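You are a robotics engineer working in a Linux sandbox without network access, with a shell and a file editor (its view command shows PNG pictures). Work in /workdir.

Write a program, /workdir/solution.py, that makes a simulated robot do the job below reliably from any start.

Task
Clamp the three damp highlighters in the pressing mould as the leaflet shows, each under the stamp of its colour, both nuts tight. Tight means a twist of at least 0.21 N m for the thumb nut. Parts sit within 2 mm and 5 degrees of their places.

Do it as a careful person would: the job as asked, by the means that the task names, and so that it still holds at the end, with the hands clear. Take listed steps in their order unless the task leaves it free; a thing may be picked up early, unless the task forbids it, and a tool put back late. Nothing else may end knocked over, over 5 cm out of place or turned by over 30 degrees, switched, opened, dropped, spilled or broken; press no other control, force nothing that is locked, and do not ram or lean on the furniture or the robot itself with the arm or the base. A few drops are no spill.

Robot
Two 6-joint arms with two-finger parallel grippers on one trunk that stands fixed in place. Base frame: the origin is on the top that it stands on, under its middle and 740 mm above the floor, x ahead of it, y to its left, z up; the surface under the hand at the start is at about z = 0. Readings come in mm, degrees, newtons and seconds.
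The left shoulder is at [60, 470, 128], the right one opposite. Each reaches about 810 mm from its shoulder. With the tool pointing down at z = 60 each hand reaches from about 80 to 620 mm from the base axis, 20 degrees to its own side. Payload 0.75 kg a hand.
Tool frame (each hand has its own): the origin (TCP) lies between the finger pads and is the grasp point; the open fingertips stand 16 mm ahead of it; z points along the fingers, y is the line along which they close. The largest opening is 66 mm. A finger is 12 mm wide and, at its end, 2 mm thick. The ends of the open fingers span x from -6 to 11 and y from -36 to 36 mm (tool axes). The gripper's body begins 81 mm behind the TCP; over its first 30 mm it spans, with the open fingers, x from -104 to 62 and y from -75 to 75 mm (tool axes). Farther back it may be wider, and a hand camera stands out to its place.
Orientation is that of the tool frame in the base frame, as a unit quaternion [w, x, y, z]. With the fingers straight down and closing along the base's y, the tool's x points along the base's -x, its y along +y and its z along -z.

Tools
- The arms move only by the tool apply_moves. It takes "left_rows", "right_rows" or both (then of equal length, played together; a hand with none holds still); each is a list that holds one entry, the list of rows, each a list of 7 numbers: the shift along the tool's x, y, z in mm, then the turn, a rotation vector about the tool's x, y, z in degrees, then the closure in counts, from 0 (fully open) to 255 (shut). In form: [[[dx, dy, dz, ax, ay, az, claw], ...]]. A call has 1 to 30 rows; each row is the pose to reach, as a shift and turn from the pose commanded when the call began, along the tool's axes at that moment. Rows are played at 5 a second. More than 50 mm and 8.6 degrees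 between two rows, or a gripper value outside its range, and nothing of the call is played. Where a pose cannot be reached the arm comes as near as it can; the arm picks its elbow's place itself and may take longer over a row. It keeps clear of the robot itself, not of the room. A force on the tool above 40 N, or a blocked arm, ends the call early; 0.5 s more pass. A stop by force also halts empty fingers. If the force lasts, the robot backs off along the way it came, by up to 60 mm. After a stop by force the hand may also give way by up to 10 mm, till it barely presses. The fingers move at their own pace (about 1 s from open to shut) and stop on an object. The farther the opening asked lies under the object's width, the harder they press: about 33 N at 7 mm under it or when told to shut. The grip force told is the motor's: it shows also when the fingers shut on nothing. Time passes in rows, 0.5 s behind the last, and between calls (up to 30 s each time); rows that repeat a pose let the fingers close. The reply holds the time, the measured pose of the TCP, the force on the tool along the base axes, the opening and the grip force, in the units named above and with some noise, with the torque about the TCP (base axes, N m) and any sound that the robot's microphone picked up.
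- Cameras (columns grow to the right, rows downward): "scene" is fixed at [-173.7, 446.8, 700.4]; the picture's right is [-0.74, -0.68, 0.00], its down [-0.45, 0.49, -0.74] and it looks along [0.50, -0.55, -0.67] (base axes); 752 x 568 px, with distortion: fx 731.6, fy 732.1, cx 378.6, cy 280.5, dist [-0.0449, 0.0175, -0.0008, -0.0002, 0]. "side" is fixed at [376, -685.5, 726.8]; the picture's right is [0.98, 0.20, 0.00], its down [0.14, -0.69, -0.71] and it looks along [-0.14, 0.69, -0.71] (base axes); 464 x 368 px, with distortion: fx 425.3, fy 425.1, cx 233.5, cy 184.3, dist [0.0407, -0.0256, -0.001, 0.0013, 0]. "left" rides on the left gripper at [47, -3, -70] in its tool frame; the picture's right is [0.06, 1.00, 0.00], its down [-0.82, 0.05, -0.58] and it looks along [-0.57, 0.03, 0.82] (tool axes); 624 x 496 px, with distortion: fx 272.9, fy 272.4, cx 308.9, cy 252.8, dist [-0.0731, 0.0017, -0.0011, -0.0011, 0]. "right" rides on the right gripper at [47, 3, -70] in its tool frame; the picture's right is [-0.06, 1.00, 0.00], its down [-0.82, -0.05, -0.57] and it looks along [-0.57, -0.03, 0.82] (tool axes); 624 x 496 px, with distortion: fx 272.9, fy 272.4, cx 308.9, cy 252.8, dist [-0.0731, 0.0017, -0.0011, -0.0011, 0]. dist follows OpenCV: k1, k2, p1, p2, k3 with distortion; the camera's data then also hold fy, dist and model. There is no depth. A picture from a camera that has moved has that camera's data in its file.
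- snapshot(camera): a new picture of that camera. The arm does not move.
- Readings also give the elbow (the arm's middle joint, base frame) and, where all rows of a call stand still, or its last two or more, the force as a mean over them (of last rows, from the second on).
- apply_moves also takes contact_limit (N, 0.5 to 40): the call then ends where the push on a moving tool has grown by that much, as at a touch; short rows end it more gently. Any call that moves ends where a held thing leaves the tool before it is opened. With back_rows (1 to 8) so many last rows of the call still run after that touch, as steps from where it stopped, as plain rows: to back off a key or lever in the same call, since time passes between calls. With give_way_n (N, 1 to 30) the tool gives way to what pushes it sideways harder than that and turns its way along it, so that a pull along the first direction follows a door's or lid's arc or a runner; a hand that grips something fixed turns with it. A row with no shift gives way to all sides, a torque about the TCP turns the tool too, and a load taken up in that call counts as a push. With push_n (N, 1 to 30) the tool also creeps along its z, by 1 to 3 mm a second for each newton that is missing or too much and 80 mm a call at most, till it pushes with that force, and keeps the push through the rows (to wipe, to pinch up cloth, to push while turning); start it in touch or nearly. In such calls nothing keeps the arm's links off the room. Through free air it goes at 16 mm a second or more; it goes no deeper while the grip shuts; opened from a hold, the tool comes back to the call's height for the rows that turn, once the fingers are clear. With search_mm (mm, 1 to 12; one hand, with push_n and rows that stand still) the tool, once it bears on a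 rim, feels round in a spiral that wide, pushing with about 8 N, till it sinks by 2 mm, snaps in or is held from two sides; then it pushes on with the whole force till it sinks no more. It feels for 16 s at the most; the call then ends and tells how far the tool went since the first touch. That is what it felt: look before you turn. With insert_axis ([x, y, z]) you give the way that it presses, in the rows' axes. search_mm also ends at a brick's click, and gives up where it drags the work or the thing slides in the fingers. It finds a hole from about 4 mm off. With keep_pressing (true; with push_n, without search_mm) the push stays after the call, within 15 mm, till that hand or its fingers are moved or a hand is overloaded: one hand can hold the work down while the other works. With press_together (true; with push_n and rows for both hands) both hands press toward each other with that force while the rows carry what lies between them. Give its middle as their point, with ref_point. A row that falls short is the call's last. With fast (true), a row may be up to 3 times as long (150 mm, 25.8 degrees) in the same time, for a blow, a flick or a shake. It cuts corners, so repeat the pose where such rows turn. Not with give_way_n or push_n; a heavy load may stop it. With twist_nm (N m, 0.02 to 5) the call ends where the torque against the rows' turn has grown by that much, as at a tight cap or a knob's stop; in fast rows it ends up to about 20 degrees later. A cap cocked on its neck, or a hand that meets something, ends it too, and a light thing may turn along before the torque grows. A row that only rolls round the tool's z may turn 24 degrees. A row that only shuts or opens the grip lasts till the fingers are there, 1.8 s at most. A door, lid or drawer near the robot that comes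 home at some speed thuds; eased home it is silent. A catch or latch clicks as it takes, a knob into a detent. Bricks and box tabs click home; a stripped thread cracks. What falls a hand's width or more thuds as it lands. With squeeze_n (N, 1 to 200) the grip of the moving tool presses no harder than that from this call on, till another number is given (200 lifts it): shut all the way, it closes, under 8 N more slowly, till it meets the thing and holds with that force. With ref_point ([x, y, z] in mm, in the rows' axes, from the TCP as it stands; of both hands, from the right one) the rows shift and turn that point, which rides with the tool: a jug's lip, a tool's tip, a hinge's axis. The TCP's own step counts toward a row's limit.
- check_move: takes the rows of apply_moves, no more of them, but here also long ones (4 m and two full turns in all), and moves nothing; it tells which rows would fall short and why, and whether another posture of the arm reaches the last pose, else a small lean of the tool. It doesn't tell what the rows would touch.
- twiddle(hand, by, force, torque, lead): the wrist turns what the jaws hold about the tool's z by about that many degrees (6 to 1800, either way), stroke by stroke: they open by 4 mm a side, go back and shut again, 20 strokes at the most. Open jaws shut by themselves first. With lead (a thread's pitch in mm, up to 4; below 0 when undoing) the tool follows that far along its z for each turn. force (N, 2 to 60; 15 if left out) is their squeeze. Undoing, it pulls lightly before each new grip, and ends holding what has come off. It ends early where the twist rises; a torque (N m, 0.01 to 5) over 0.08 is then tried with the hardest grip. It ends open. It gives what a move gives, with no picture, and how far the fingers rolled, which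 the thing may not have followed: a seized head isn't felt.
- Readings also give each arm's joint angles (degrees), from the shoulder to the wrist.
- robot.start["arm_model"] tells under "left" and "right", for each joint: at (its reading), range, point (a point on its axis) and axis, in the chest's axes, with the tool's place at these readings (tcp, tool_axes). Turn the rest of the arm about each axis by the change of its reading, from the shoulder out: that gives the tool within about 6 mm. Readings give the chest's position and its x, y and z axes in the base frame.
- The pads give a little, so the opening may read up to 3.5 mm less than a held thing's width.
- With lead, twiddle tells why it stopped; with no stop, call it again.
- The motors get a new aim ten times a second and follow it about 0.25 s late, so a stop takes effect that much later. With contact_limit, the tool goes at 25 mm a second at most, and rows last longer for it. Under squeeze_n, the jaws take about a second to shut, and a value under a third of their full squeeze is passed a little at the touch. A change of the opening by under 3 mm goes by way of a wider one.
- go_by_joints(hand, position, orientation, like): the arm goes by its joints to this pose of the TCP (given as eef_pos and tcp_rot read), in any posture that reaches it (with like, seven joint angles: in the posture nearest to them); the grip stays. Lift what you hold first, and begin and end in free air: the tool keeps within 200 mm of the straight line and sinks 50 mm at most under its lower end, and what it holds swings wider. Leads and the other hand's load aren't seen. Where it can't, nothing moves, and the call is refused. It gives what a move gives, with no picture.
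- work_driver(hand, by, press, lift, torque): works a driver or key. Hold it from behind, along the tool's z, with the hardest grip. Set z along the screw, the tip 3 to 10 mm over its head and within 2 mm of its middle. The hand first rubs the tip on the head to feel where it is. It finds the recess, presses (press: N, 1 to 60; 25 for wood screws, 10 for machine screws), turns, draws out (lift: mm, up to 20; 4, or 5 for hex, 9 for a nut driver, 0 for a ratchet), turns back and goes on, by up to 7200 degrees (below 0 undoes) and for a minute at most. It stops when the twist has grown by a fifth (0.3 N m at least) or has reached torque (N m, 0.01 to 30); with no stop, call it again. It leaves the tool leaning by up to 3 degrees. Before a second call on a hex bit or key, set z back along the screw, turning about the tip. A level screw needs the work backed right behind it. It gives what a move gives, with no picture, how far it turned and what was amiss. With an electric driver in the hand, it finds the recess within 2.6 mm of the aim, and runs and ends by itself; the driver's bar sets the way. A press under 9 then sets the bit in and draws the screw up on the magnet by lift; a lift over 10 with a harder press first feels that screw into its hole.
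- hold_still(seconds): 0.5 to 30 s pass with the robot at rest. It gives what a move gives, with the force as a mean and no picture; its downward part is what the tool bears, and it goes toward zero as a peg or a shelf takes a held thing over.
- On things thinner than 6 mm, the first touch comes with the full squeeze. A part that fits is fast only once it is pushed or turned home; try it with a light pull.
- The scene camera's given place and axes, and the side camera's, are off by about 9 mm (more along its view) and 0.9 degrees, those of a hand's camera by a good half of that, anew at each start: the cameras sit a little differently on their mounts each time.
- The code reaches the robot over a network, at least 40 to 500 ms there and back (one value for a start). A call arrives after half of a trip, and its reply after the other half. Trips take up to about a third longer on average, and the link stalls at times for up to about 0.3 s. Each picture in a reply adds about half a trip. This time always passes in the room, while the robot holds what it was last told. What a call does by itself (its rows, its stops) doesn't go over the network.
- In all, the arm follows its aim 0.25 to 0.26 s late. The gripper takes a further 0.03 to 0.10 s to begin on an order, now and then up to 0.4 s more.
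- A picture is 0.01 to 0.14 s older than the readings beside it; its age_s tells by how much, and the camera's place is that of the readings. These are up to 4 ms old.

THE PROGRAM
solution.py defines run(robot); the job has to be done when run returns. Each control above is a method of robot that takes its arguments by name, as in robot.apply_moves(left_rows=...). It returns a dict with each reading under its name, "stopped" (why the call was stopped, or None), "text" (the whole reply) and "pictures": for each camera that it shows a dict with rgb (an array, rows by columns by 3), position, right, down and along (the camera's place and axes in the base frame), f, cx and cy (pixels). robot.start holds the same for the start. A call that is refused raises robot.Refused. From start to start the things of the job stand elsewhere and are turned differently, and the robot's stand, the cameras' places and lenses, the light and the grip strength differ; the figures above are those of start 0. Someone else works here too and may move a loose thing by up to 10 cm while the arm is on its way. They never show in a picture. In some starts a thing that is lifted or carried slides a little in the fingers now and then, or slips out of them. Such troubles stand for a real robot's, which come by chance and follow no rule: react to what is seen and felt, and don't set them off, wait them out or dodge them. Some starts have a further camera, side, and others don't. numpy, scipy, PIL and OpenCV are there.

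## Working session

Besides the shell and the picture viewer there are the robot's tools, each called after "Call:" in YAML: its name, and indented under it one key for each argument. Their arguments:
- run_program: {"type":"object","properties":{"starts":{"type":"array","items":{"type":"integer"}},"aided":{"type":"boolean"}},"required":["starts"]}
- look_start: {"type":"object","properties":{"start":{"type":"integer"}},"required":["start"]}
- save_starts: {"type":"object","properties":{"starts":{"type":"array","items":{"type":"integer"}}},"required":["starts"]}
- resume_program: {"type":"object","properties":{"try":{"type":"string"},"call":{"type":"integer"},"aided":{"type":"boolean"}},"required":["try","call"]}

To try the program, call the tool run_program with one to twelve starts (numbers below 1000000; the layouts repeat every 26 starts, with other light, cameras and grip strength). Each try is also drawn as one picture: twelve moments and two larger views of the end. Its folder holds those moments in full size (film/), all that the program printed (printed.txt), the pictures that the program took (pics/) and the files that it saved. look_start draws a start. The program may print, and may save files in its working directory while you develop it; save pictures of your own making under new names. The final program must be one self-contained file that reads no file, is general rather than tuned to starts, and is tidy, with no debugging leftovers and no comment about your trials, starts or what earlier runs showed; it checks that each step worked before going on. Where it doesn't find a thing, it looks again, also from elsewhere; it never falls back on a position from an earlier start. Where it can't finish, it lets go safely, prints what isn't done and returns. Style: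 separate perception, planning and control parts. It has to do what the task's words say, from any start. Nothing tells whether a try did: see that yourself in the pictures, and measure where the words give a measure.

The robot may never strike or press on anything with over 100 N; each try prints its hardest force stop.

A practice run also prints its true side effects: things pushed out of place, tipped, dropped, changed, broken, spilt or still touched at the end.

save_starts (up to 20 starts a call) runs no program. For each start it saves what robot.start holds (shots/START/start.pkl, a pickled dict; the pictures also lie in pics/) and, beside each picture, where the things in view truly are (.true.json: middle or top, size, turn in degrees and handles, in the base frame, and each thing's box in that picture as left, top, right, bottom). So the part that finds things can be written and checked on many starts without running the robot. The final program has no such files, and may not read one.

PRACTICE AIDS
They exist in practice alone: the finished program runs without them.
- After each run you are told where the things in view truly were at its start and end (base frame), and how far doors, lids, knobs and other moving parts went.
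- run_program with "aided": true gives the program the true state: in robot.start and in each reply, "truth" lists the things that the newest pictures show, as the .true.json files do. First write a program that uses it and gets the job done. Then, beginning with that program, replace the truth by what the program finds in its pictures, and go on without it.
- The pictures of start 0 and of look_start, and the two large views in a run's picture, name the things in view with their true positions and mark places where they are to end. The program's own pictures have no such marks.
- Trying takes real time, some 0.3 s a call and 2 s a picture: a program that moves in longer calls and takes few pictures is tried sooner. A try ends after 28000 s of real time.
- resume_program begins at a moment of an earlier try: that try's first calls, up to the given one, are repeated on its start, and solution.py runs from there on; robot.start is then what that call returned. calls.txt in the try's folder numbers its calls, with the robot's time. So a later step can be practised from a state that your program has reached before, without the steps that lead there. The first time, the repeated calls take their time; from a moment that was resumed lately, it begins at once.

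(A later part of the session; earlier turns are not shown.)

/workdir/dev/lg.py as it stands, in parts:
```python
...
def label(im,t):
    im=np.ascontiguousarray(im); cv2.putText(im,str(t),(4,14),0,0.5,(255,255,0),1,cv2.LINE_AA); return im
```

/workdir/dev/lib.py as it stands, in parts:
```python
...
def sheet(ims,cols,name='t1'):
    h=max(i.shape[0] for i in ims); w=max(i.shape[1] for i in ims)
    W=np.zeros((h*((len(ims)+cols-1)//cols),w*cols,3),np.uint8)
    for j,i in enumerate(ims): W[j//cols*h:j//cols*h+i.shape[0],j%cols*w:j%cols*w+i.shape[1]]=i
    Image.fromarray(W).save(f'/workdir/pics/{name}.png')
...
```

Call:
run_program:
  starts: [300,301,302,303,304,305,306,307,308,309,310,311]

```text
start 300: the program ran to its end; ended at 801 s after 570 calls; force stops 0; side effects: none; picture: runs/037_start300/film.png
truly, at the start (base frame, mm): damp gold pan middle [380.0, 168.0, 19.0], turned 90.0 degrees; gold stamp middle [149.0, -171.0, 21.0], turned -113.0 degrees; damp rose pan middle [220.0, 168.0, 19.0], turned 90.0 degrees; rose stamp middle [395.0, -349.0, 16.0], turned 4.0 degrees; damp bronze pan middle [300.0, 168.0, 19.0], turned 90.0 degrees; bronze stamp middle [220.0, -182.0, 24.0], turned 90.0 degrees; guide plate middle [400.0, -10.0, 14.0], turned -90.0 degrees; clamp bar middle [115.0, 86.0, 5.0], turned 107.0 degrees; thumb nut middle [264.0, -328.0, 9.0], turned -111.0 degrees; thumb nut middle [202.0, -249.0, 17.0], turned -35.0 degrees; mould base middle [295.0, -10.0, 46.0], turned -90.0 degrees; grey work board middle [300.0, -10.0, 8.0], turned -90.0 degrees; mould leaflet middle [562.0, -18.0, 133.0], turned -91.0 degrees; white wash cloth middle [255.0, -442.0, 19.0]
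truly, at the end (base frame, mm): damp gold pan middle [294.0, 42.0, 25.0], turned 60.0 degrees; gold stamp middle [294.0, 41.0, 45.0], turned -102.0 degrees; damp rose pan middle [294.0, -10.0, 25.0], turned 91.0 degrees; rose stamp middle [294.0, -9.0, 45.0], turned 80.0 degrees; damp bronze pan middle [294.0, -62.0, 25.0], turned 75.0 degrees; bronze stamp middle [295.0, -61.0, 45.0], turned 105.0 degrees; guide plate middle [294.0, -10.0, 30.0], turned -90.0 degrees; clamp bar middle [294.0, -9.0, 66.0], turned 90.0 degrees; thumb nut middle [295.0, 77.0, 80.0], turned -170.0 degrees; thumb nut middle [294.0, -97.0, 80.0], turned 154.0 degrees; white wash cloth middle [255.0, -442.0, 19.0]; mould base middle [294.0, -10.0, 46.0], turned -90.0 degrees; grey work board middle [300.0, -10.0, 8.0], turned -90.0 degrees; white tray middle [75.0, -662.0, 18.0], turned -90.0 degrees
Done: the mould is clamped.

start 301: the program ran to its end; ended at 813 s after 579 calls; force stops 0; side effects: none; picture: runs/037_start301/film.png
truly, at the start (base frame, mm): damp gold pan middle [430.0, 118.0, 19.0], turned 90.0 degrees; gold stamp middle [289.0, -349.0, 22.0], turned -34.0 degrees; damp rose pan middle [270.0, 118.0, 19.0], turned 90.0 degrees; rose stamp middle [341.0, -226.0, 24.0], turned -36.0 degrees; damp bronze pan middle [350.0, 118.0, 19.0], turned 90.0 degrees; bronze stamp middle [134.0, -94.0, 16.0], turned 6.0 degrees; guide plate middle [450.0, -60.0, 14.0], turned -90.0 degrees; clamp bar middle [245.0, -60.0, 13.0], turned -90.0 degrees; thumb nut middle [213.0, -238.0, 17.0], turned 105.0 degrees; thumb nut middle [360.0, -385.0, 9.0], turned -20.0 degrees; mould base middle [345.0, -60.0, 46.0], turned -90.0 degrees; grey work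 board middle [350.0, -60.0, 8.0], turned -90.0 degrees; mould leaflet middle [608.0, -54.0, 133.0], turned -91.0 degrees; white wash cloth middle [305.0, -492.0, 19.0]
truly, at the end (base frame, mm): damp gold pan middle [345.0, -8.0, 25.0], turned 15.0 degrees; gold stamp middle [345.0, -7.0, 45.0], turned 55.0 degrees; damp rose pan middle [344.0, -60.0, 25.0], turned 122.0 degrees; rose stamp middle [345.0, -59.0, 45.0], turned 26.0 degrees; damp bronze pan middle [345.0, -112.0, 25.0], turned 75.0 degrees; bronze stamp middle [345.0, -111.0, 45.0], turned 6.0 degrees; guide plate middle [345.0, -60.0, 30.0], turned -90.0 degrees; clamp bar middle [345.0, -60.0, 66.0], turned -90.0 degrees; thumb nut middle [345.0, 27.0, 80.0], turned 25.0 degrees; thumb nut middle [344.0, -147.0, 80.0], turned 104.0 degrees; white wash cloth middle [305.0, -491.0, 19.0]; mould base middle [345.0, -60.0, 46.0], turned -90.0 degrees; grey work board middle [350.0, -60.0, 8.0], turned -90.0 degrees; white tray middle [125.0, -712.0, 18.0], turned -90.0 degrees
stopped in row 13 (left hand): the held thing left the tool; the commanded pose is now the measured one
Done: the mould is clamped.

start 302: the program ran to its end; ended at 857 s after 571 calls; force stops 0; side effects: none; picture: runs/037_start302/film.png
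truly, at the start (base frame, mm): damp gold pan middle [380.0, 168.0, 19.0], turned 90.0 degrees; gold stamp middle [383.0, -204.0, 24.0], turned 124.0 degrees; damp rose pan middle [220.0, 168.0, 19.0], turned 90.0 degrees; rose stamp middle [104.0, -174.0, 16.0], turned 136.0 degrees; damp bronze pan middle [300.0, 168.0, 19.0], turned 90.0 degrees; bronze stamp middle [176.0, -266.0, 24.0], turned -30.0 degrees; guide plate middle [410.0, 31.0, 14.0], turned -98.0 degrees; clamp bar middle [195.0, -10.0, 13.0], turned -90.0 degrees; thumb nut middle [323.0, -182.0, 17.0], turned -171.0 degrees; thumb nut middle [364.0, -376.0, 9.0], turned 54.0 degrees; mould base middle [295.0, -10.0, 46.0], turned -90.0 degrees; grey work board middle [300.0, -10.0, 8.0], turned -90.0 degrees; mould leaflet middle [565.0, -10.0, 133.0], turned -90.0 degrees; white wash cloth middle [255.0, -442.0, 19.0]
truly, at the end (base frame, mm): damp gold pan middle [295.0, 42.0, 25.0], turned 60.0 degrees; gold stamp middle [295.0, 42.0, 45.0], turned -162.0 degrees; damp rose pan middle [294.0, -10.0, 25.0], turned 90.0 degrees; rose stamp middle [294.0, -9.0, 45.0], turned 120.0 degrees; damp bronze pan middle [294.0, -62.0, 25.0], turned 75.0 degrees; bronze stamp middle [295.0, -61.0, 45.0], turned -14.0 degrees; guide plate middle [294.0, -10.0, 30.0], turned -90.0 degrees; clamp bar middle [294.0, -11.0, 66.0], turned -90.0 degrees; thumb nut middle [294.0, -97.0, 80.0], turned -49.0 degrees; thumb nut middle [295.0, 77.0, 80.0], turned 50.0 degrees; white wash cloth middle [254.0, -440.0, 19.0]; mould base middle [294.0, -10.0, 46.0], turned -90.0 degrees; grey work board middle [300.0, -10.0, 8.0], turned -90.0 degrees; white tray middle [75.0, -662.0, 18.0], turned -90.0 degrees
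Done: the mould is clamped.

start 303: the program ran to its end; ended at 852 s after 586 calls; force stops 0; side effects: none; picture: runs/037_start303/film.png
truly, at the start (base frame, mm): damp gold pan middle [430.0, 118.0, 19.0], turned 90.0 degrees; gold stamp middle [112.0, -183.0, 16.0], turned -11.0 degrees; damp rose pan middle [270.0, 118.0, 19.0], turned 90.0 degrees; rose stamp middle [266.0, -215.0, 24.0], turned 120.0 degrees; damp bronze pan middle [350.0, 118.0, 19.0], turned 90.0 degrees; bronze stamp middle [336.0, -214.0, 24.0], turned 11.0 degrees; guide plate middle [450.0, -60.0, 14.0], turned -90.0 degrees; clamp bar middle [194.0, -28.0, 11.0], turned 105.0 degrees; thumb nut middle [266.0, -146.0, 17.0], turned -1.0 degrees; thumb nut middle [435.0, -316.0, 17.0], turned -121.0 degrees; mould base middle [345.0, -60.0, 46.0], turned -90.0 degrees; grey work board middle [350.0, -60.0, 8.0], turned -90.0 degrees; mould leaflet middle [615.0, -60.0, 133.0], turned -90.0 degrees; white wash cloth middle [305.0, -492.0, 19.0]
truly, at the end (base frame, mm): damp gold pan middle [344.0, -8.0, 25.0], turned 15.0 degrees; gold stamp middle [343.0, -8.0, 45.0], turned -9.0 degrees; damp rose pan middle [344.0, -60.0, 25.0], turned 92.0 degrees; rose stamp middle [343.0, -59.0, 45.0], turned -161.0 degrees; damp bronze pan middle [343.0, -112.0, 25.0], turned 30.0 degrees; bronze stamp middle [344.0, -111.0, 45.0], turned 41.0 degrees; guide plate middle [344.0, -59.0, 30.0], turned -90.0 degrees; clamp bar middle [344.0, -60.0, 66.0], turned 90.0 degrees; thumb nut middle [344.0, 28.0, 80.0], turned -88.0 degrees; thumb nut middle [343.0, -146.0, 80.0], turned 98.0 degrees; white wash cloth middle [305.0, -492.0, 19.0]; mould base middle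 [344.0, -60.0, 46.0], turned -90.0 degrees; grey work board middle [350.0, -60.0, 8.0], turned -90.0 degrees; white tray middle [125.0, -712.0, 18.0], turned -90.0 degrees
the rose stamp has moved
Done: the mould is clamped.

start 304: the program ran to its end; ended at 1062 s after 667 calls; force stops 0; side effects: none; picture: runs/037_start304/film.png
truly, at the start (base frame, mm): damp gold pan middle [380.0, 168.0, 19.0], turned 90.0 degrees; gold stamp middle [402.0, -284.0, 24.0], turned -70.0 degrees; damp rose pan middle [220.0, 168.0, 19.0], turned 90.0 degrees; rose stamp middle [242.0, -326.0, 16.0], turned -116.0 degrees; damp bronze pan middle [300.0, 168.0, 19.0], turned 90.0 degrees; bronze stamp middle [119.0, -79.0, 16.0], turned 16.0 degrees; guide plate middle [400.0, -10.0, 14.0], turned -90.0 degrees; clamp bar middle [101.0, 74.0, 5.0], turned 80.0 degrees; thumb nut middle [82.0, -198.0, 9.0], turned 171.0 degrees; thumb nut middle [346.0, -149.0, 17.0], turned -165.0 degrees; mould base middle [295.0, -10.0, 46.0], turned -90.0 degrees; grey work board middle [300.0, -10.0, 8.0], turned -90.0 degrees; mould leaflet middle [553.0, 37.0, 133.0], turned -90.0 degrees
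truly, at the end (base frame, mm): damp gold pan middle [295.0, 42.0, 25.0], turned 15.0 degrees; gold stamp middle [295.0, 43.0, 45.0], turned 30.0 degrees; damp rose pan middle [295.0, -10.0, 25.0], turned 91.0 degrees; rose stamp middle [294.0, -10.0, 45.0], turned -12.0 degrees; damp bronze pan middle [295.0, -62.0, 25.0], turned 60.0 degrees; bronze stamp middle [295.0, -61.0, 45.0], turned 17.0 degrees; guide plate middle [295.0, -10.0, 30.0], turned -90.0 degrees; clamp bar middle [295.0, -10.0, 66.0], turned 90.0 degrees; thumb nut middle [294.0, -97.0, 80.0], turned -77.0 degrees; thumb nut middle [295.0, 77.0, 80.0], turned 78.0 degrees; white wash cloth middle [255.0, -442.0, 19.0]; mould base middle [295.0, -10.0, 46.0], turned -90.0 degrees; grey work board middle [300.0, -10.0, 8.0], turned -90.0 degrees; white tray middle [75.0, -662.0, 18.0], turned -90.0 degrees
Done: the mould is clamped.

start 305: the program ran to its end; ended at 936 s after 585 calls; force stops 0; side effects: none; picture: runs/037_start305/film.png
truly, at the start (base frame, mm): damp gold pan middle [430.0, 118.0, 19.0], turned 90.0 degrees; gold stamp middle [147.0, 14.0, 16.0], turned 36.0 degrees; damp rose pan middle [270.0, 118.0, 19.0], turned 90.0 degrees; rose stamp middle [125.0, -62.0, 16.0], turned -20.0 degrees; damp bronze pan middle [350.0, 118.0, 19.0], turned 90.0 degrees; bronze stamp middle [115.0, -182.0, 16.0], turned 64.0 degrees; guide plate middle [450.0, -60.0, 14.0], turned -90.0 degrees; clamp bar middle [256.0, -80.0, 13.0], turned 82.0 degrees; thumb nut middle [287.0, -358.0, 9.0], turned 16.0 degrees; thumb nut middle [441.0, -193.0, 17.0], turned -82.0 degrees; mould base middle [345.0, -60.0, 46.0], turned -90.0 degrees; grey work board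 middle [350.0, -60.0, 8.0], turned -90.0 degrees; mould leaflet middle [608.0, -68.0, 133.0], turned -90.0 degrees; white wash cloth middle [305.0, -492.0, 19.0]
truly, at the end (base frame, mm): damp gold pan middle [343.0, -8.0, 25.0], turned 16.0 degrees; gold stamp middle [343.0, -7.0, 45.0], turned 37.0 degrees; damp rose pan middle [344.0, -59.0, 25.0], turned 76.0 degrees; rose stamp middle [344.0, -58.0, 45.0], turned -34.0 degrees; damp bronze pan middle [344.0, -111.0, 25.0], turned 30.0 degrees; bronze stamp middle [345.0, -111.0, 45.0], turned 65.0 degrees; guide plate middle [344.0, -59.0, 30.0], turned -89.0 degrees; clamp bar middle [343.0, -59.0, 66.0], turned 91.0 degrees; thumb nut middle [343.0, 28.0, 80.0], turned -140.0 degrees; thumb nut middle [345.0, -146.0, 80.0], turned 152.0 degrees; white wash cloth middle [305.0, -492.0, 19.0]; mould base middle [344.0, -59.0, 46.0], turned -89.0 degrees; grey work board middle [350.0, -60.0, 8.0], turned -90.0 degrees; white tray middle [125.0, -712.0, 18.0], turned -90.0 degrees
Done: the mould is clamped.

start 306: the program ran to its end; ended at 839 s after 579 calls; force stops 0; side effects: none; picture: runs/037_start306/film.png
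truly, at the start (base frame, mm): damp gold pan middle [380.0, 168.0, 19.0], turned 90.0 degrees; gold stamp middle [307.0, -237.0, 24.0], turned -92.0 degrees; damp rose pan middle [220.0, 168.0, 19.0], turned 90.0 degrees; rose stamp middle [400.0, -318.0, 16.0], turned 90.0 degrees; damp bronze pan middle [300.0, 168.0, 19.0], turned 90.0 degrees; bronze stamp middle [90.0, 35.0, 16.0], turned -150.0 degrees; guide plate middle [400.0, -10.0, 14.0], turned -90.0 degrees; clamp bar middle [206.0, 4.0, 13.0], turned -100.0 degrees; thumb nut middle [260.0, -152.0, 17.0], turned -153.0 degrees; thumb nut middle [162.0, -188.0, 17.0], turned -109.0 degrees; mould base middle [295.0, -10.0, 46.0], turned -90.0 degrees; grey work board middle [300.0, -10.0, 8.0], turned -90.0 degrees; mould leaflet middle [559.0, -14.0, 133.0], turned -89.0 degrees; white wash cloth middle [255.0, -442.0, 19.0]
truly, at the end (base frame, mm): damp gold pan middle [294.0, 42.0, 25.0], turned 75.0 degrees; gold stamp middle [294.0, 42.0, 45.0], turned 12.0 degrees; damp rose pan middle [294.0, -10.0, 25.0], turned 90.0 degrees; rose stamp middle [294.0, -9.0, 45.0], turned 164.0 degrees; damp bronze pan middle [294.0, -62.0, 25.0], turned 75.0 degrees; bronze stamp middle [295.0, -61.0, 45.0], turned 119.0 degrees; guide plate middle [294.0, -10.0, 30.0], turned -90.0 degrees; clamp bar middle [294.0, -10.0, 66.0], turned -90.0 degrees; thumb nut middle [294.0, 77.0, 80.0], turned 142.0 degrees; thumb nut middle [293.0, -97.0, 80.0], turned -60.0 degrees; white wash cloth middle [255.0, -442.0, 19.0]; mould base middle [294.0, -10.0, 46.0], turned -90.0 degrees; grey work board middle [300.0, -10.0, 8.0], turned -90.0 degrees; white tray middle [75.0, -662.0, 18.0], turned -90.0 degrees
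Done: the mould is clamped.

start 307: the program ran to its end; ended at 805 s after 600 calls; force stops 0; side effects: none; picture: runs/037_start307/film.png
truly, at the start (base frame, mm): damp gold pan middle [380.0, 118.0, 19.0], turned 90.0 degrees; gold stamp middle [170.0, -371.0, 16.0], turned -158.0 degrees; damp rose pan middle [220.0, 118.0, 19.0], turned 90.0 degrees; rose stamp middle [372.0, -420.0, 16.0], turned 99.0 degrees; damp bronze pan middle [300.0, 118.0, 19.0], turned 90.0 degrees; bronze stamp middle [367.0, -207.0, 24.0], turned -30.0 degrees; guide plate middle [116.0, 92.0, 10.0], turned -79.0 degrees; clamp bar middle [195.0, -60.0, 13.0], turned -90.0 degrees; thumb nut middle [305.0, -375.0, 9.0], turned 25.0 degrees; thumb nut middle [410.0, -120.0, 17.0], turned -159.0 degrees; mould base middle [295.0, -60.0, 46.0], turned -90.0 degrees; grey work board middle [300.0, -60.0, 8.0], turned -90.0 degrees; mould leaflet middle [561.0, -90.0, 133.0], turned -89.0 degrees; white wash cloth middle [255.0, -492.0, 19.0]
truly, at the end (base frame, mm): damp gold pan middle [292.0, -8.0, 25.0], turned 76.0 degrees; gold stamp middle [291.0, -8.0, 45.0], turned -113.0 degrees; damp rose pan middle [292.0, -60.0, 25.0], turned 91.0 degrees; rose stamp middle [292.0, -59.0, 45.0], turned 175.0 degrees; damp bronze pan middle [292.0, -112.0, 25.0], turned 104.0 degrees; bronze stamp middle [292.0, -111.0, 45.0], turned 45.0 degrees; guide plate middle [292.0, -60.0, 30.0], turned -90.0 degrees; clamp bar middle [292.0, -61.0, 66.0], turned -90.0 degrees; thumb nut middle [291.0, 27.0, 80.0], turned 2.0 degrees; thumb nut middle [292.0, -147.0, 80.0], turned -47.0 degrees; white wash cloth middle [255.0, -492.0, 19.0]; mould base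 middle [291.0, -60.0, 46.0], turned -90.0 degrees; grey work board middle [300.0, -60.0, 8.0], turned -90.0 degrees; mould leaflet middle [561.0, -90.0, 133.0], turned -89.0 degrees
the first nut is not seen on its stud
the second nut has moved
Done: the mould is clamped.

start 308: the program ran to its end; ended at 1230 s after 940 calls; force stops 0; side effects: none; picture: runs/037_start308/film.png
truly, at the start (base frame, mm): damp gold pan middle [380.0, 168.0, 19.0], turned 90.0 degrees; gold stamp middle [313.0, -288.0, 24.0], turned 2.0 degrees; damp rose pan middle [220.0, 168.0, 19.0], turned 90.0 degrees; rose stamp middle [424.0, -309.0, 20.0], turned -64.0 degrees; damp bronze pan middle [300.0, 168.0, 19.0], turned 90.0 degrees; bronze stamp middle [189.0, -156.0, 24.0], turned -57.0 degrees; guide plate middle [400.0, -10.0, 14.0], turned -90.0 degrees; clamp bar middle [195.0, -10.0, 13.0], turned -90.0 degrees; thumb nut middle [370.0, -194.0, 17.0], turned 10.0 degrees; thumb nut middle [249.0, -238.0, 17.0], turned 169.0 degrees; mould base middle [295.0, -10.0, 46.0], turned -90.0 degrees; grey work board middle [300.0, -10.0, 8.0], turned -90.0 degrees; mould leaflet middle [562.0, 12.0, 133.0], turned -91.0 degrees; white wash cloth middle [255.0, -442.0, 19.0]
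truly, at the end (base frame, mm): damp gold pan middle [294.0, 40.0, 25.0], turned 15.0 degrees; gold stamp middle [295.0, 39.0, 45.0], turned -60.0 degrees; damp rose pan middle [293.0, -12.0, 25.0], turned 90.0 degrees; rose stamp middle [294.0, -11.0, 45.0], turned 12.0 degrees; damp bronze pan middle [293.0, -64.0, 25.0], turned 74.0 degrees; bronze stamp middle [293.0, -63.0, 45.0], turned -46.0 degrees; guide plate middle [293.0, -12.0, 30.0], turned -91.0 degrees; clamp bar middle [294.0, -12.0, 66.0], turned -91.0 degrees; thumb nut middle [292.0, -99.0, 80.0], turned 126.0 degrees; thumb nut middle [295.0, 75.0, 80.0], turned 123.0 degrees; white wash cloth middle [255.0, -442.0, 19.0]; mould base middle [294.0, -12.0, 46.0], turned -91.0 degrees; grey work board middle [300.0, -11.0, 8.0], turned -90.0 degrees; white tray middle [75.0, -662.0, 18.0], turned -90.0 degrees
the guide plate does not go in
the gold stamp does not go in
the gold stamp does not go in
the clamp bar was missed
the clamp bar was missed
the second nut is not seen on its stud
the second nut is not seen on its stud
the second nut is not seen on its stud
the second nut is not seen on its stud
Done: the mould is clamped.

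start 309: the program ran to its end; ended at 854 s after 668 calls; force stops 0; side effects: none; picture: runs/037_start309/film.png
truly, at the start (base frame, mm): damp gold pan middle [430.0, 168.0, 19.0], turned 90.0 degrees; gold stamp middle [265.0, -18.0, 24.0], turned 104.0 degrees; damp rose pan middle [270.0, 168.0, 19.0], turned 90.0 degrees; rose stamp middle [499.0, -259.0, 21.0], turned -85.0 degrees; damp bronze pan middle [350.0, 168.0, 19.0], turned 90.0 degrees; bronze stamp middle [202.0, 108.0, 22.0], turned 17.0 degrees; guide plate middle [450.0, -10.0, 14.0], turned -90.0 degrees; clamp bar middle [259.0, -315.0, 5.0], turned 179.0 degrees; thumb nut middle [413.0, -346.0, 9.0], turned 72.0 degrees; thumb nut middle [223.0, -83.0, 17.0], turned 50.0 degrees; mould base middle [345.0, -10.0, 46.0], turned -90.0 degrees; grey work board middle [350.0, -10.0, 8.0], turned -90.0 degrees; mould leaflet middle [609.0, 8.0, 133.0], turned -90.0 degrees; white wash cloth middle [305.0, -442.0, 19.0]
truly, at the end (base frame, mm): damp gold pan middle [345.0, 42.0, 25.0], turned 75.0 degrees; gold stamp middle [345.0, 42.0, 45.0], turned 73.0 degrees; damp rose pan middle [345.0, -10.0, 25.0], turned 90.0 degrees; rose stamp middle [345.0, -9.0, 45.0], turned -88.0 degrees; damp bronze pan middle [345.0, -62.0, 25.0], turned 30.0 degrees; bronze stamp middle [346.0, -62.0, 45.0], turned 29.0 degrees; guide plate middle [346.0, -10.0, 30.0], turned -90.0 degrees; clamp bar middle [346.0, -10.0, 66.0], turned -90.0 degrees; thumb nut middle [345.0, -97.0, 80.0], turned -161.0 degrees; thumb nut middle [345.0, 77.0, 80.0], turned -24.0 degrees; white wash cloth middle [305.0, -442.0, 19.0]; mould base middle [345.0, -10.0, 46.0], turned -90.0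 degrees; white tray middle [125.0, -662.0, 18.0], turned -90.0 degrees; grey work board middle [350.0, -10.0, 8.0], turned -90.0 degrees
the first nut has moved
Done: the mould is clamped.

start 310: the program ran to its end; ended at 817 s after 578 calls; force stops 0; side effects: none; picture: runs/037_start310/film.png
truly, at the start (base frame, mm): damp gold pan middle [380.0, 168.0, 19.0], turned 90.0 degrees; gold stamp middle [201.0, -165.0, 24.0], turned -109.0 degrees; damp rose pan middle [220.0, 168.0, 19.0], turned 90.0 degrees; rose stamp middle [248.0, -313.0, 16.0], turned 111.0 degrees; damp bronze pan middle [300.0, 168.0, 19.0], turned 90.0 degrees; bronze stamp middle [411.0, -168.0, 24.0], turned 164.0 degrees; guide plate middle [400.0, -10.0, 14.0], turned -90.0 degrees; clamp bar middle [387.0, 255.0, 13.0], turned -5.0 degrees; thumb nut middle [313.0, -210.0, 17.0], turned -6.0 degrees; thumb nut middle [371.0, -344.0, 9.0], turned -160.0 degrees; mould base middle [295.0, -10.0, 46.0], turned -90.0 degrees; grey work board middle [300.0, -10.0, 8.0], turned -90.0 degrees; mould leaflet middle [565.0, -10.0, 133.0], turned -90.0 degrees; white wash cloth middle [255.0, -442.0, 19.0]
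truly, at the end (base frame, mm): damp gold pan middle [295.0, 41.0, 25.0], turned 76.0 degrees; gold stamp middle [295.0, 41.0, 45.0], turned -79.0 degrees; damp rose pan middle [295.0, -11.0, 25.0], turned 91.0 degrees; rose stamp middle [295.0, -10.0, 45.0], turned 171.0 degrees; damp bronze pan middle [294.0, -63.0, 25.0], turned 75.0 degrees; bronze stamp middle [295.0, -62.0, 45.0], turned -166.0 degrees; guide plate middle [295.0, -10.0, 30.0], turned -90.0 degrees; clamp bar middle [295.0, -10.0, 66.0], turned -90.0 degrees; thumb nut middle [295.0, 77.0, 80.0], turned -18.0 degrees; thumb nut middle [294.0, -97.0, 80.0], turned -34.0 degrees; white wash cloth middle [255.0, -442.0, 19.0]; mould base middle [295.0, -10.0, 46.0], turned -90.0 degrees; grey work board middle [300.0, -10.0, 8.0], turned -90.0 degrees; white tray middle [75.0, -662.0, 18.0], turned -90.0 degrees
Done: the mould is clamped.

start 311: the program ran to its end; ended at 929 s after 645 calls; force stops 0; side effects: none; picture: runs/037_start311/film.png
truly, at the start (base frame, mm): damp gold pan middle [430.0, 118.0, 19.0], turned 90.0 degrees; gold stamp middle [473.0, -248.0, 24.0], turned -152.0 degrees; damp rose pan middle [270.0, 118.0, 19.0], turned 90.0 degrees; rose stamp middle [196.0, -240.0, 21.0], turned 148.0 degrees; damp bronze pan middle [350.0, 118.0, 19.0], turned 90.0 degrees; bronze stamp middle [105.0, -20.0, 16.0], turned 45.0 degrees; guide plate middle [450.0, -60.0, 14.0], turned -90.0 degrees; clamp bar middle [245.0, -60.0, 13.0], turned -90.0 degrees; thumb nut middle [270.0, -327.0, 17.0], turned -17.0 degrees; thumb nut middle [294.0, -245.0, 17.0], turned -46.0 degrees; mould base middle [345.0, -60.0, 46.0], turned -90.0 degrees;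 grey work board middle [350.0, -60.0, 8.0], turned -90.0 degrees; mould leaflet middle [617.0, -47.0, 133.0], turned -90.0 degrees; white wash cloth middle [305.0, -492.0, 19.0]
truly, at the end (base frame, mm): damp gold pan middle [344.0, -8.0, 25.0], turned 18.0 degrees; gold stamp middle [344.0, -8.0, 45.0], turned -121.0 degrees; damp rose pan middle [344.0, -60.0, 25.0], turned 92.0 degrees; rose stamp middle [345.0, -59.0, 45.0], turned 149.0 degrees; damp bronze pan middle [344.0, -112.0, 25.0], turned 162.0 degrees; bronze stamp middle [345.0, -111.0, 45.0], turned 14.0 degrees; guide plate middle [344.0, -59.0, 30.0], turned -90.0 degrees; clamp bar middle [344.0, -60.0, 66.0], turned -90.0 degrees; thumb nut middle [344.0, 27.0, 80.0], turned -37.0 degrees; thumb nut middle [344.0, -147.0, 80.0], turned 78.0 degrees; white wash cloth middle [305.0, -492.0, 19.0]; mould base middle [344.0, -60.0, 46.0], turned -90.0 degrees; grey work board middle [350.0, -60.0, 8.0], turned -90.0 degrees; white tray middle [125.0, -712.0, 18.0], turned -90.0 degrees
stopped in row 11 (right hand): the held thing left the tool; the commanded pose is now the measured one
stopped in row 13 (right hand): the held thing left the tool; the commanded pose is now the measured one
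the clamp bar is not where it was
Done: the mould is clamped.
```

```bash
cd /workdir; cat dev/meas.py | head -40; ls runs/037_start308 runs/037_start308/film; ls runs/037_start308/pics | head -12; ls runs/037_start308/pics | wc -l; head -20 runs/037_start308/calls.txt; cat runs/037_start308/printed.txt
```

```text
import pickle as _pk
np.set_printoptions(suppress=True,precision=2,linewidth=200)
def run(robot):
    robot.start=_pk.load(open(f'/workdir/shots/{START}/start.pkl','rb'))
    j=Job(robot); j.link.call('hold_still',seconds=0.5); s=j.scene
    for h in j.hands.values(): h.guess_command(); h.set_opening(66)
    pics=j.tour({'left':OVERVIEWS['left'][:2],'right':[(335,-115,223,0)]+OVERVIEWS['right'][:2]})
    print('calib',s.calibrate(pics), s.mould.pose[:3,3], yaw_of(s.mould.pose))
    for st in j.steps:
        st.part.pose=s.mould.pose@st.seat; st.part.seated=True
    for n,x in zip(s.nuts,STUDS): n.pose=s.mould.pose@pose((x,0,BAR_TOP))
    h=j.use('right'); mx,my=s.mould.pose[:2,3]; close=[]
    for dx,yaw,order in ((-55,0,(-52,0,52)),(55,180,(52,0,-52))):
        for dy in order:
            h.travel(tool_pose(mx+dx,my+dy,115,yaw)); close.append(h.look())
    s.fit_landmarks(close,[s.board,s.mould],(4,2.5,2))
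    for st in j.steps[3:8]:
        p=st.part; out=[]
        for sel in (close[:3],close[3:],close):
            p.pose=s.mould.pose@st.seat
            b=s.refine(p,sel,(3,3,0.1,0.1,0.1,2),3); d=s.in_mould(p)[:2,3]-st.seat[:2,3]
            out.append(f'{d} |{np.linalg.norm(d):.2f}| fit {b:.2f}')
        print(p.name,' near side',out[0],' far side',out[1],' both',out[2])
runs/037_start308:
calls.txt
film
film.png
pics
printed.txt
solution.py

runs/037_start308/film:
00_0s.png
01_37s.png
02_86s.png
03_130s.png
04_207s.png
05_285s.png
06_444s.png
07_616s.png
08_761s.png
09_890s.png
10_1096s.png
11_1230s.png
000_left.json
000_left.png
000_right.json
000_right.png
000_scene.json
000_scene.png
000_side.json
000_side.png
002_left.json
002_left.png
005_left.json
005_left.png
376
1 1.2 s apply_moves
2 1.4 s snapshot
3 5.5 s apply_moves
4 5.6 s snapshot
5 9.8 s apply_moves
6 9.9 s snapshot
7 12.6 s apply_moves
8 14.7 s apply_moves
9 14.8 s snapshot
10 18.5 s apply_moves
11 18.7 s snapshot
12 22.6 s apply_moves
13 22.7 s snapshot
14 25.0 s apply_moves
15 32.1 s apply_moves
16 35.6 s apply_moves
17 35.8 s snapshot
18 37.3 s apply_moves
19 37.5 s snapshot
20 38.9 s apply_moves
the guide plate does not go in
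the gold stamp does not go in
the gold stamp does not go in
the clamp bar was missed
the clamp bar was missed
the second nut is not seen on its stud
the second nut is not seen on its stud
the second nut is not seen on its stud
the second nut is not seen on its stud
Done: the mould is clamped.
```

View /workdir/runs/037_start308/film.png

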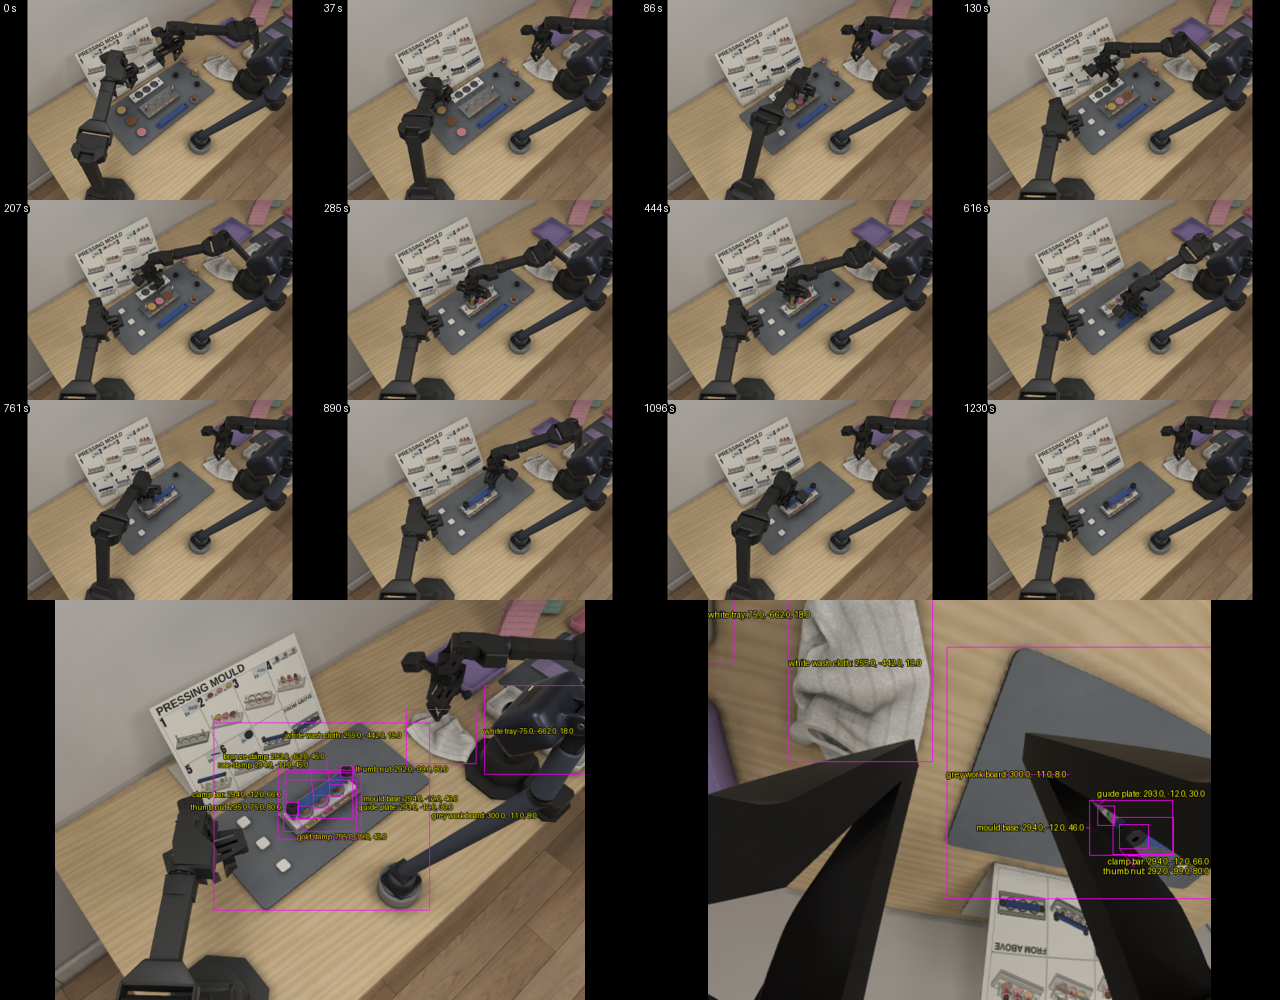

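```bash
cd /workdir; cat runs/037_start308/pics/002_left.json; echo; ls runs/037_start308/pics/*_right.png | sed 's/.*\///; s/_right.png//' | tr '\n' ' '; echo; grep -n "snapshot" runs/037_start308/calls.txt | awk '{printf "%s@%d ",$1,$2}' | sed -E 's/[0-9]+://g'; echo; sed -n 1,150p src/c_vision.py
```

```text
{"position": [284.3, 167.1, 319.1], "right": [-0.0567, 0.9984, -0.0005], "down": [0.8167, 0.0466, 0.5752], "along": [0.5742, 0.0322, -0.8181], "f": 272.9, "cx": 308.9, "cy": 252.8, "fy": 272.4, "dist": [-0.0731, 0.0017, -0.0011, -0.0011, 0], "model": "radial", "age_s": 0.09}
000 011 014 016 108 110 117 119 121 126 128 136 138 141 144 147 149 156 158 163 166 171 174 177 189 191 193 196 206 210 212 222 226 228 241 243 249 251 259 261 266 268 275 277 288 291 296 299 301 308 310 312 315 317 326 328 331 333 337 339 351 353 356 358 364 367 369 377 380 382 394 396 400 402 407 409 412 425 428 461 463 471 473 475 485 488 491 494 501 503 505 510 515 518 521 528 530 532 537 540 543 545 555 558 560 569 573 575 581 583 585 589 591 594 599 602 605 613 615 620 695 697 703 705 707 711 718 724 726 729 732 755 761 763 766 769 784 788 815 819 847 851 933 951 988 
2@1 4@5 6@9 9@14 11@18 13@22 17@35 19@37 27@46 29@52 31@53 37@60 40@64 42@66 50@75 52@80 54@82 64@93 67@97 69@99 75@106 77@112 79@114 84@119 88@130 90@132 96@139 98@143 100@144 104@148 106@149 113@157 115@158 118@161 120@163 123@166 125@167 131@174 133@175 138@180 140@184 145@190 148@193 150@195 161@207 163@211 165@213 168@216 177@229 180@235 182@237 191@248 194@256 196@257 208@270 210@271 216@278 218@279 225@286 227@288 232@293 234@295 240@301 242@302 253@314 255@320 260@326 263@329 265@331 271@338 273@345 275@347 278@350 280@351 288@359 290@361 293@364 295@365 299@369 301@371 312@382 314@384 317@387 319@393 324@399 327@402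 329@404 337@413 339@420 341@422 353@435 355@437 359@441 361@442 365@447 367@448 370@451 383@467 385@473 389@482 391@484 398@493 400@495 402@496 407@501 413@507 417@516 419@518 426@527 428@533 430@535 440@545 443@549 446@553 448@554 455@563 457@567 459@569 464@574 469@579 472@582 474@584 481@593 483@595 485@596 490@601 493@605 496@608 498@610 507@624 510@628 512@630 521@644 524@649 526@650 532@657 534@661 536@663 540@667 542@669 545@671 550@677 553@682 555@684 563@693 565@699 570@705 574@715 576@716 582@723 584@728 586@729 590@733 595@738 616@776 637@810 642@821 644@822 650@830 652@837 654@838 658@843 664@850 670@862 672@864 675@869 678@872 700@909 706@922 708@924 711@929 714@932 728@953 732@959 758@987 762@996 790@1027 794@1036 820@1071 848@1100 874@1136 891@1153 912@1182 928@1206 


# --------------------------------------------------------------------------------------
# Perception: pictures, edges and fitting
# --------------------------------------------------------------------------------------

FINE = 4.5   # pixels; from farther off edges are sought by colour class, not by contrast


class Frame:
    """A pose that is estimated, with how far off it may be."""

    def __init__(self, frame, spread=(1, 1, 1, 1, 1, 1)):
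        self.pose, self.spread = frame, np.array(spread, float)

    def adjust(self, change):
        if self.pose is not None:
            self.pose = nudged(self.pose, change)


class Thing(Frame):
    """Its pose is in the base frame, or in the tool frame of its holder."""

    def __init__(self, name, shape, frame=None, holder=None):
        super().__init__(frame)
        self.name, self.holder, self.seated = name, holder, False
        self.shape = self.upright = shape

    def place(self, picture):
        return picture.tool() @ self.pose if self.holder else self.pose

    def beyond(self, points):
        """How far outside its edge points lie, for a thing that stands level."""
        local = (points[..., :2] - self.pose[:2, 3]) @ self.pose[:2, :2]
        return self.shape.footprint.distance(local)

    def outward(self, point):
        return unit(self.beyond(point + 0.1 * np.eye(3)) - self.beyond(point))


class ArmError:
    """How the true tool pose differs from the one read: joint zeros, sag and the foot's place."""

    def __init__(self, kinematics):
        self.kinematics = kinematics
        self.spread = np.array([2, 2.5, 2.5, 2.5, 2.5, 2.5, 0.5, 0.5, 1.5, 1.5, 1.5])
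        self.values = np.zeros(11)

    def adjust(self, change):
        self.values = self.values + change

    def joint_map(self, joints):
        tool, points, _ = self.kinematics.chain(joints)
        levers = np.linalg.norm(tool[:2, 3] - points[1:3, :2], axis=1) / 400
        return np.c_[np.eye(6), np.eye(6)[:, 1:3] * (levers - 1)]

    def corrected(self, read, joints):
        """The true tool pose, and how it changes with this error's values."""
        mapping = self.joint_map(joints)
        true, jacobian = self.kinematics.jacobian(joints + mapping @ self.values[:8])
        tool = pose(self.values[8:]) @ true @ inverse(self.kinematics.forward(joints)) @ read
        return tool, np.c_[jacobian @ mapping, np.eye(6)[:, :3]]


class Eye:
    """A hand's camera with all that is estimated about it and about its arm."""

    def __init__(self, start, hand):
        shot = start["pictures"][hand]
        self.hand, self.kinematics = hand, Kinematics(start, hand)
        self.error = ArmError(self.kinematics)
        axes = np.array([shot["right"], shot["down"], shot["along"]], float).T
        camera = pose(shot["position"], rotation(rotation_vector(axes)))
        self.mount = Frame(inverse(read_pose(start, hand)) @ camera, (5, 5, 5, 2, 2, 2))
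        self.grey = self.commonest_grey(shot["rgb"])

    @staticmethod
    def commonest_grey(rgb):
        colours = rgb[:len(rgb) * 2 // 5:3, ::3].reshape(-1, 3).astype(float)
        plain = colours[(np.hypot(*hue(colours)) < 0.16) & (colours.max(1) > 20)]
        return np.median(plain if len(plain) else colours, axis=0)


def read_pose(reply, hand):
    return quaternion_pose(reply[hand + "_eef_pos"], reply[hand + "_tcp_rot"])


def read_joints(reply, hand, kinematics):
    return np.array(reply[hand + "_joint angles"], float)[kinematics.used]


class Picture:
    """A hand camera's picture with the readings that belong to it."""

    def __init__(self, eye, shot, reply):
        self.eye, self.rgb = eye, np.ascontiguousarray(shot["rgb"], np.uint8)
        self.focal = np.array([shot["f"], shot.get("fy", shot["f"])], float)
        self.centre = np.array([shot["cx"], shot["cy"]], float)
        self.distortion = np.array(shot.get("dist", np.zeros(5)), float)
        self.read = read_pose(reply, eye.hand)
        self.joints = read_joints(reply, eye.hand, eye.kinematics)
        self.opening = reply[eye.hand + "_gripper_width"]
        self.slack = Frame(np.eye(4), (0.5, 0.5, 0.5, 0.12, 0.12, 0.12))
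        self.fingers = [Thing("finger", finger_shape(side), pose((0, side * self.opening / 2, 0)),
                              eye.hand) for side in (-1, 1)]
        self.refresh()

    def refresh(self):
        """Takes over the newest estimates."""
        tool, self.arm_jacobian = self.eye.error.corrected(self.read, self.joints)
        self.true_tool = nudged(tool, difference(self.slack.pose, np.eye(4)))
        self.camera = self.true_tool @ self.eye.mount.pose

    def tool(self):
        return self.true_tool

    def project(self, points):
        """The pixels of points in the base frame, and which of them lie in the picture."""
        local = (points - self.camera[:3, 3]) @ self.camera[:3, :3]
        depth = np.maximum(local[..., 2], 1e-3)
        x, y = local[..., 0] / depth, local[..., 1] / depth
        square = np.minimum(x * x + y * y, 4.0)
        k1, k2, p1, p2, k3 = self.distortion
        gain = 1 + square * (k1 + square * (k2 + square * k3))
        pixels = np.stack([x * gain + 2 * p1 * x * y + p2 * (square + 2 * x * x),
                           y * gain + 2 * p2 * x * y + p1 * (square + 2 * y * y)], -1)
        pixels = pixels * self.focal + self.centre
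        limit = np.array(self.rgb.shape[1::-1]) - 4
        return pixels, (square < 3.2) & (pixels > 3).all(-1) & (pixels < limit).all(-1)

    def colours(self, pixels):
        """The colours at a 2D array of pixels, as multiples of the board's grey."""
        sampled = cv2.remap(self.rgb, np.float32(pixels), None, cv2.INTER_LINEAR,
                            borderMode=cv2.BORDER_REPLICATE)
        return sampled / np.float32(self.eye.grey)

    def behind_fingers(self, points, margin):
        """Which points lie within so many pixels of a finger's outline, or inside it."""
        def flat(local):
            return local[..., :2] / np.maximum(local[..., 2:], 1e-3) * self.focal

        seen, result = flat(transform(inverse(self.camera), points)), False
        for side in (-1, 1):
            corners = FINGER_HULL * (1, side, 1) + (0, side * self.opening / 2, 0)
            corners = flat(transform(inverse(self.eye.mount.pose), corners))
            hull = cv2.convexHull(np.float32(corners))[:, 0]
            normals = unit(np.roll(hull, -1, 0) - hull)[:, ::-1] * (1, -1)
            result = result | (seen @ normals.T < (hull * normals).sum(1) + margin).all(-1)
        return result
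```

```bash
cd /workdir; cat > /tmp/t6.py <<'EOF'
exec(open('/workdir/dev/lg.py').read())
ims=[label(np.array(Image.open(f'runs/037_start308/pics/{n}_right.png').convert('RGB')),n) for n in '000 011 014 016 121 126 251 259 463 711 724 761'.split()]
sheet([cv2.resize(i,None,fx=.8,fy=.8,interpolation=cv2.INTER_AREA) for i in ims],4)
EOF
python3 /tmp/t6.py; cat dev/hooks.py | head -150
```

```text
# ---- development hooks (not part of the final program) ----
import pickle as _pk, time as _tm, traceback as _tb
np.set_printoptions(suppress=True,precision=1,linewidth=220)
cv2.setNumThreads(1)
_D={'truth':{},'job':None,'n':0,'out':[], 'save':True}
def say(*a):
    j=_D['job']; line=f"[{_D['n']} {j.link.reply['time_s'] if j else 0:.0f}s] "+' '.join(f'{x:.2f}' if isinstance(x,(float,np.floating)) else str(x) for x in a)
    _D['out'].append(line)
    if _D.get('echo'): print(line)
class _Spy:
    def __init__(s,robot): s.r=robot; s.start=robot.start; s.Refused=robot.Refused; s.log=[]
    def __getattr__(s,name):
        def f(**kw):
            _D['n']+=1
            j=_D['job']; now=j.link.reply.get('time_s',0) if j else 0; t0=_D.setdefault('t0',now)
            if now-t0>_D.get('tmax',1800) or len(s.log)>1600: raise RuntimeError('DEV GUARD')
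            try: r=getattr(s.r,name)(**kw)
            except s.r.Refused as e:
                s.log.append((name,kw,('refused',str(e)))); say('REFUSED',name,e); raise
            c={k:v for k,v in r.items() if k!='pictures'}
            c['pictures']={k:{**p,'rgb':cv2.imencode('.png',p['rgb'])[1]} for k,p in r.get('pictures',{}).items()} if _D['save'] else {}
            s.log.append((name,kw,c))
            if r.get('truth'): _D['truth']=r['truth']
            extra=(r['text'].split('time_s')[0]+' '.join(r['text'].split('chest axes')[-1].split('\n')[1:])).strip() if name!='snapshot' else ''
            if r.get('stopped') or (extra and extra not in _D.setdefault('seen',set())) or name not in('apply_moves','snapshot'):
                say('reply',name,r.get('stopped'),'|',extra[:400]); _D.setdefault('seen',set()).add(extra)
            return r
        return f
def _wrap(cls,name,after):
    if not hasattr(cls,name): return
    old=getattr(cls,name)
    def new(self,*a,**k):
        r=old(self,*a,**k); after(self,r,*a,**k); return r
    setattr(cls,name,new)
def _p(P): return 'None' if P is None else f"{P[:3,3]} yaw {yaw_of(P):.1f} tilt {P[:2,2]/RAD}"
def _true(t):
    nm=t.name.replace('first ','').replace('second ','')
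    L=[x for x in _D['truth'] if nm in x['name'] and 'centre' in x]
    if not L or t.pose is None: return ''
    P=_D['job'].hands[t.holder].tool()@t.pose if t.holder else t.pose
    c=transform(P,(0,0,t.shape.height/2)); x=min(L,key=lambda x:np.linalg.norm(np.array(x['centre'])-c))
    return f"| est-true {c-x['centre']} ttilt {x.get('tilt')} tz {x.get('foot_top_z')}"
def _shot(t,pic,tag):
    if _D.get('draw'): _D['draw'](t,pic,tag)
def _held(t): return pose(turn=DOWN)@t.pose
def _inm(t):
    s=_D['job'].scene
    return '' if t.pose is None else f"in mould {(inverse(s.mould.pose)@t.pose)[:3,3]}"
def _tm_rel(t):
    nm=t.name.replace('first ','').replace('second ','')
    M=[x for x in _D['truth'] if 'mould base' in x['name']]; L=[x for x in _D['truth'] if nm in x['name'] and 'centre' in x]
    if not M or not L: return ''
    x=min(L,key=lambda x:np.linalg.norm(np.array(x['centre'])-M[0]['centre'])); return f"| true rel {np.array(x['centre'])-M[0]['centre']} tilt {x.get('tilt')}"
_wrap(Scene,'find',lambda s,r,t,plan,*a,**k:say('find',t.name,a,_p(t.pose),_true(t)))
_wrap(Scene,'find_mould',lambda s,r,*a,**k:say('FIND MOULD',r,_p(s.mould.pose)))
_wrap(Scene,'relocate',lambda s,r,t,pics,*a,**k:say(' reloc',t.name,r,_p(t.pose),_true(t)))
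_wrap(Scene,'relocate_held',lambda s,r,t,pic,*a,**k:say(' held',t.name,r,_p(_held(t)),'w',pic.opening,_true(t)))
_wrap(Scene,'calibrate',lambda s,r,*a:say('calib',r,_p(s.mould.pose)))
_wrap(Planner,'next_move',lambda s,r,step,*a,**k:say('choose',step.part.name,r[0],'lean',round(tilt_of(r[1]@pose(turn=DOWN))),'spot',None if r[2] is None else r[2][:2,3]))
_wrap(Hand,'held_offsets',lambda s,r,step:say(' PROBE',step.part.name,'beside',r[0],'over entry',r[1]-step.entry,'F',s.reading('contact_force')))
_wrap(NutHand,'turn_nut',lambda s,r,nut,angle:(_D.setdefault('tw',[]).append(f"{r:.0f}:{s.twist():.2f}/{s.opening():.1f}"),abs(angle)>25 and say(' turn',_D['tw'].pop(),_inm(nut),'F',s.reading('contact_force'))))
_wrap(NutHand,'stroke',lambda s,r,nut,torque:say(' STROKE',nut.name,torque,'rolled',r[0],'peak',r[1],'grip',s.reading('grip_force'),'F',s.reading('contact_force'),' '.join(_D.pop('tw',[])[-14:])))
_wrap(Job,'is_seated',lambda s,r,step,*a,**k:say(' SEATED',step.part.name,r,None if step.part.pose is None else (np.round(step.offsets(inverse(s.scene.mould.pose)@step.part.pose),2).tolist(),_inm(step.part),round(tilt_of(step.part.pose),1)),_tm_rel(step.part)))
_wrap(Arm,'follow',lambda s,r,goals,*a,**k:_D.get('moves') and say('   move',s.hand,len(goals),goals[-1][:3,3],'err',difference(s.tool(),goals[-1]),'F',s.link.reply[s.hand+'_contact_force']))
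_wrap(Arm,'nudge',lambda s,r,goal,point,sinking,*a,**k:_D.get('moves') and say('   nudge',s.hand,sinking,'err',transform(s.tool(),point)-transform(goal,point),difference(s.tool(),goal)[3:],'F',s.link.reply[s.hand+'_contact_force']))
_wrap(Arm,'settle',lambda s,r,goal,point,tol,band,*a,**k:(r[0]>tol or abs(r[1])>band) and say('  UNSETTLED',np.array(r),tol,band))
_wrap(NutHand,'gauge_nut',lambda s,r,nut:say(' GAUGE',_inm(nut),_true(nut),[(x.get('yaw'),x['foot_top_z'][0]) for x in _D['truth'] if ('nut' in x['name'] or 'bar' in x['name'] or 'mould base' in x['name']) and 'centre' in x]))
_osb=Setback.__init__
def _nsb(self,*a): _osb(self,*a); say('SETBACK',*a)
Setback.__init__=_nsb
_ow=Job.work
def _nw(self):
    try: _ow(self)
    except Exception: say(_tb.format_exc()); raise
Job.work=_nw
_oi=Job.__init__
def _ni(self,robot): _oi(self,robot); _D['job']=self
Job.__init__=_ni
def _state(j):
    s=j.scene
    return dict(n=_D['n'],active=j.active.hand,start=_D['start'],seated=[t.name for t in s.parts if t.seated],things={t.name:t.pose for t in [s.board,s.mould,s.leaflet]+s.parts},ped=[p.pose for p in s.pedestals],cov=s.estimate.covariance,
        eyes={h:(e.error.values,e.mount.pose,e.grey) for h,e in s.eyes.items()},arms={h:(a.command,a.side,a.friction.extra_play,a.claw) for h,a in j.hands.items()})
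def _restore(j,d):
    s=j.scene
    for t in [s.board,s.mould,s.leaflet]+s.parts: t.pose=d['things'][t.name]; t.seated=t.name in d.get('seated',())
    s.pedestals=[Thing('pedestal',pedestal_shape(),p) for p in d['ped']]; s.estimate.covariance=d['cov']
    for h,e in s.eyes.items(): e.error.values,e.mount.pose,e.grey=d['eyes'][h]
    for h,a in j.hands.items():
        c,a.side,l,a.claw=d['arms'][h]
        if isinstance(l,dict): a.command,a.friction.extra_play,a.guessed=c-(l[1]+l[-1])/2,(l[1]-l[-1])/2,False
        else: a.command,a.friction.extra_play,a.guessed=c,l,False
    j.active=j.hands[d.get('active','right')]
_oin=Job.install
def _nin(self,step,*a,**k):
    _D.setdefault('ck',{}).setdefault(self.steps.index(step),_pk.loads(_pk.dumps(_state(self)))); say('=== STEP',self.steps.index(step),step.part.name,'cpu',_tm.process_time())
    return _oin(self,step,*a,**k)
Job.install=_nin
_ot=Job.tighten
def _nt(self,*a,**k):
    _D.setdefault('ck',{}).setdefault(10,_pk.loads(_pk.dumps(_state(self)))); say('=== STEP 10 tighten cpu',_tm.process_time())
    return _ot(self,*a,**k)
Job.tighten=_nt
def resumed(robot,path,k):
    d=_pk.load(open(path,'rb'))[k]; now=robot.start; robot.start=d['start']; _D['start']=d['start']; _D['n']=d['n']
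    j=Job(robot); _restore(j,d); j.link.reply=now if 'left_eef_pos' in now else j.link.call('hold_still',seconds=0.5); return j
_run=run
def run(robot):
    spy=_Spy(robot); t0=_tm.process_time(); _D['moves']=True
    _D['start']={**robot.start,'pictures':{h:p for h,p in robot.start['pictures'].items() if h in HANDS}}
    try: _run(spy)
    except Exception: say(_tb.format_exc()); print(_tb.format_exc()[-400:])
    finally:
        say('cpu',_tm.process_time()-t0)
        if _D['save']:
            open('trace.txt','w').write('\n'.join(_D['out'])+'\n'); _pk.dump((robot.start,spy.log),open('log.pkl','wb')); _pk.dump(_D.get('ck'),open('ck.pkl','wb'))
```

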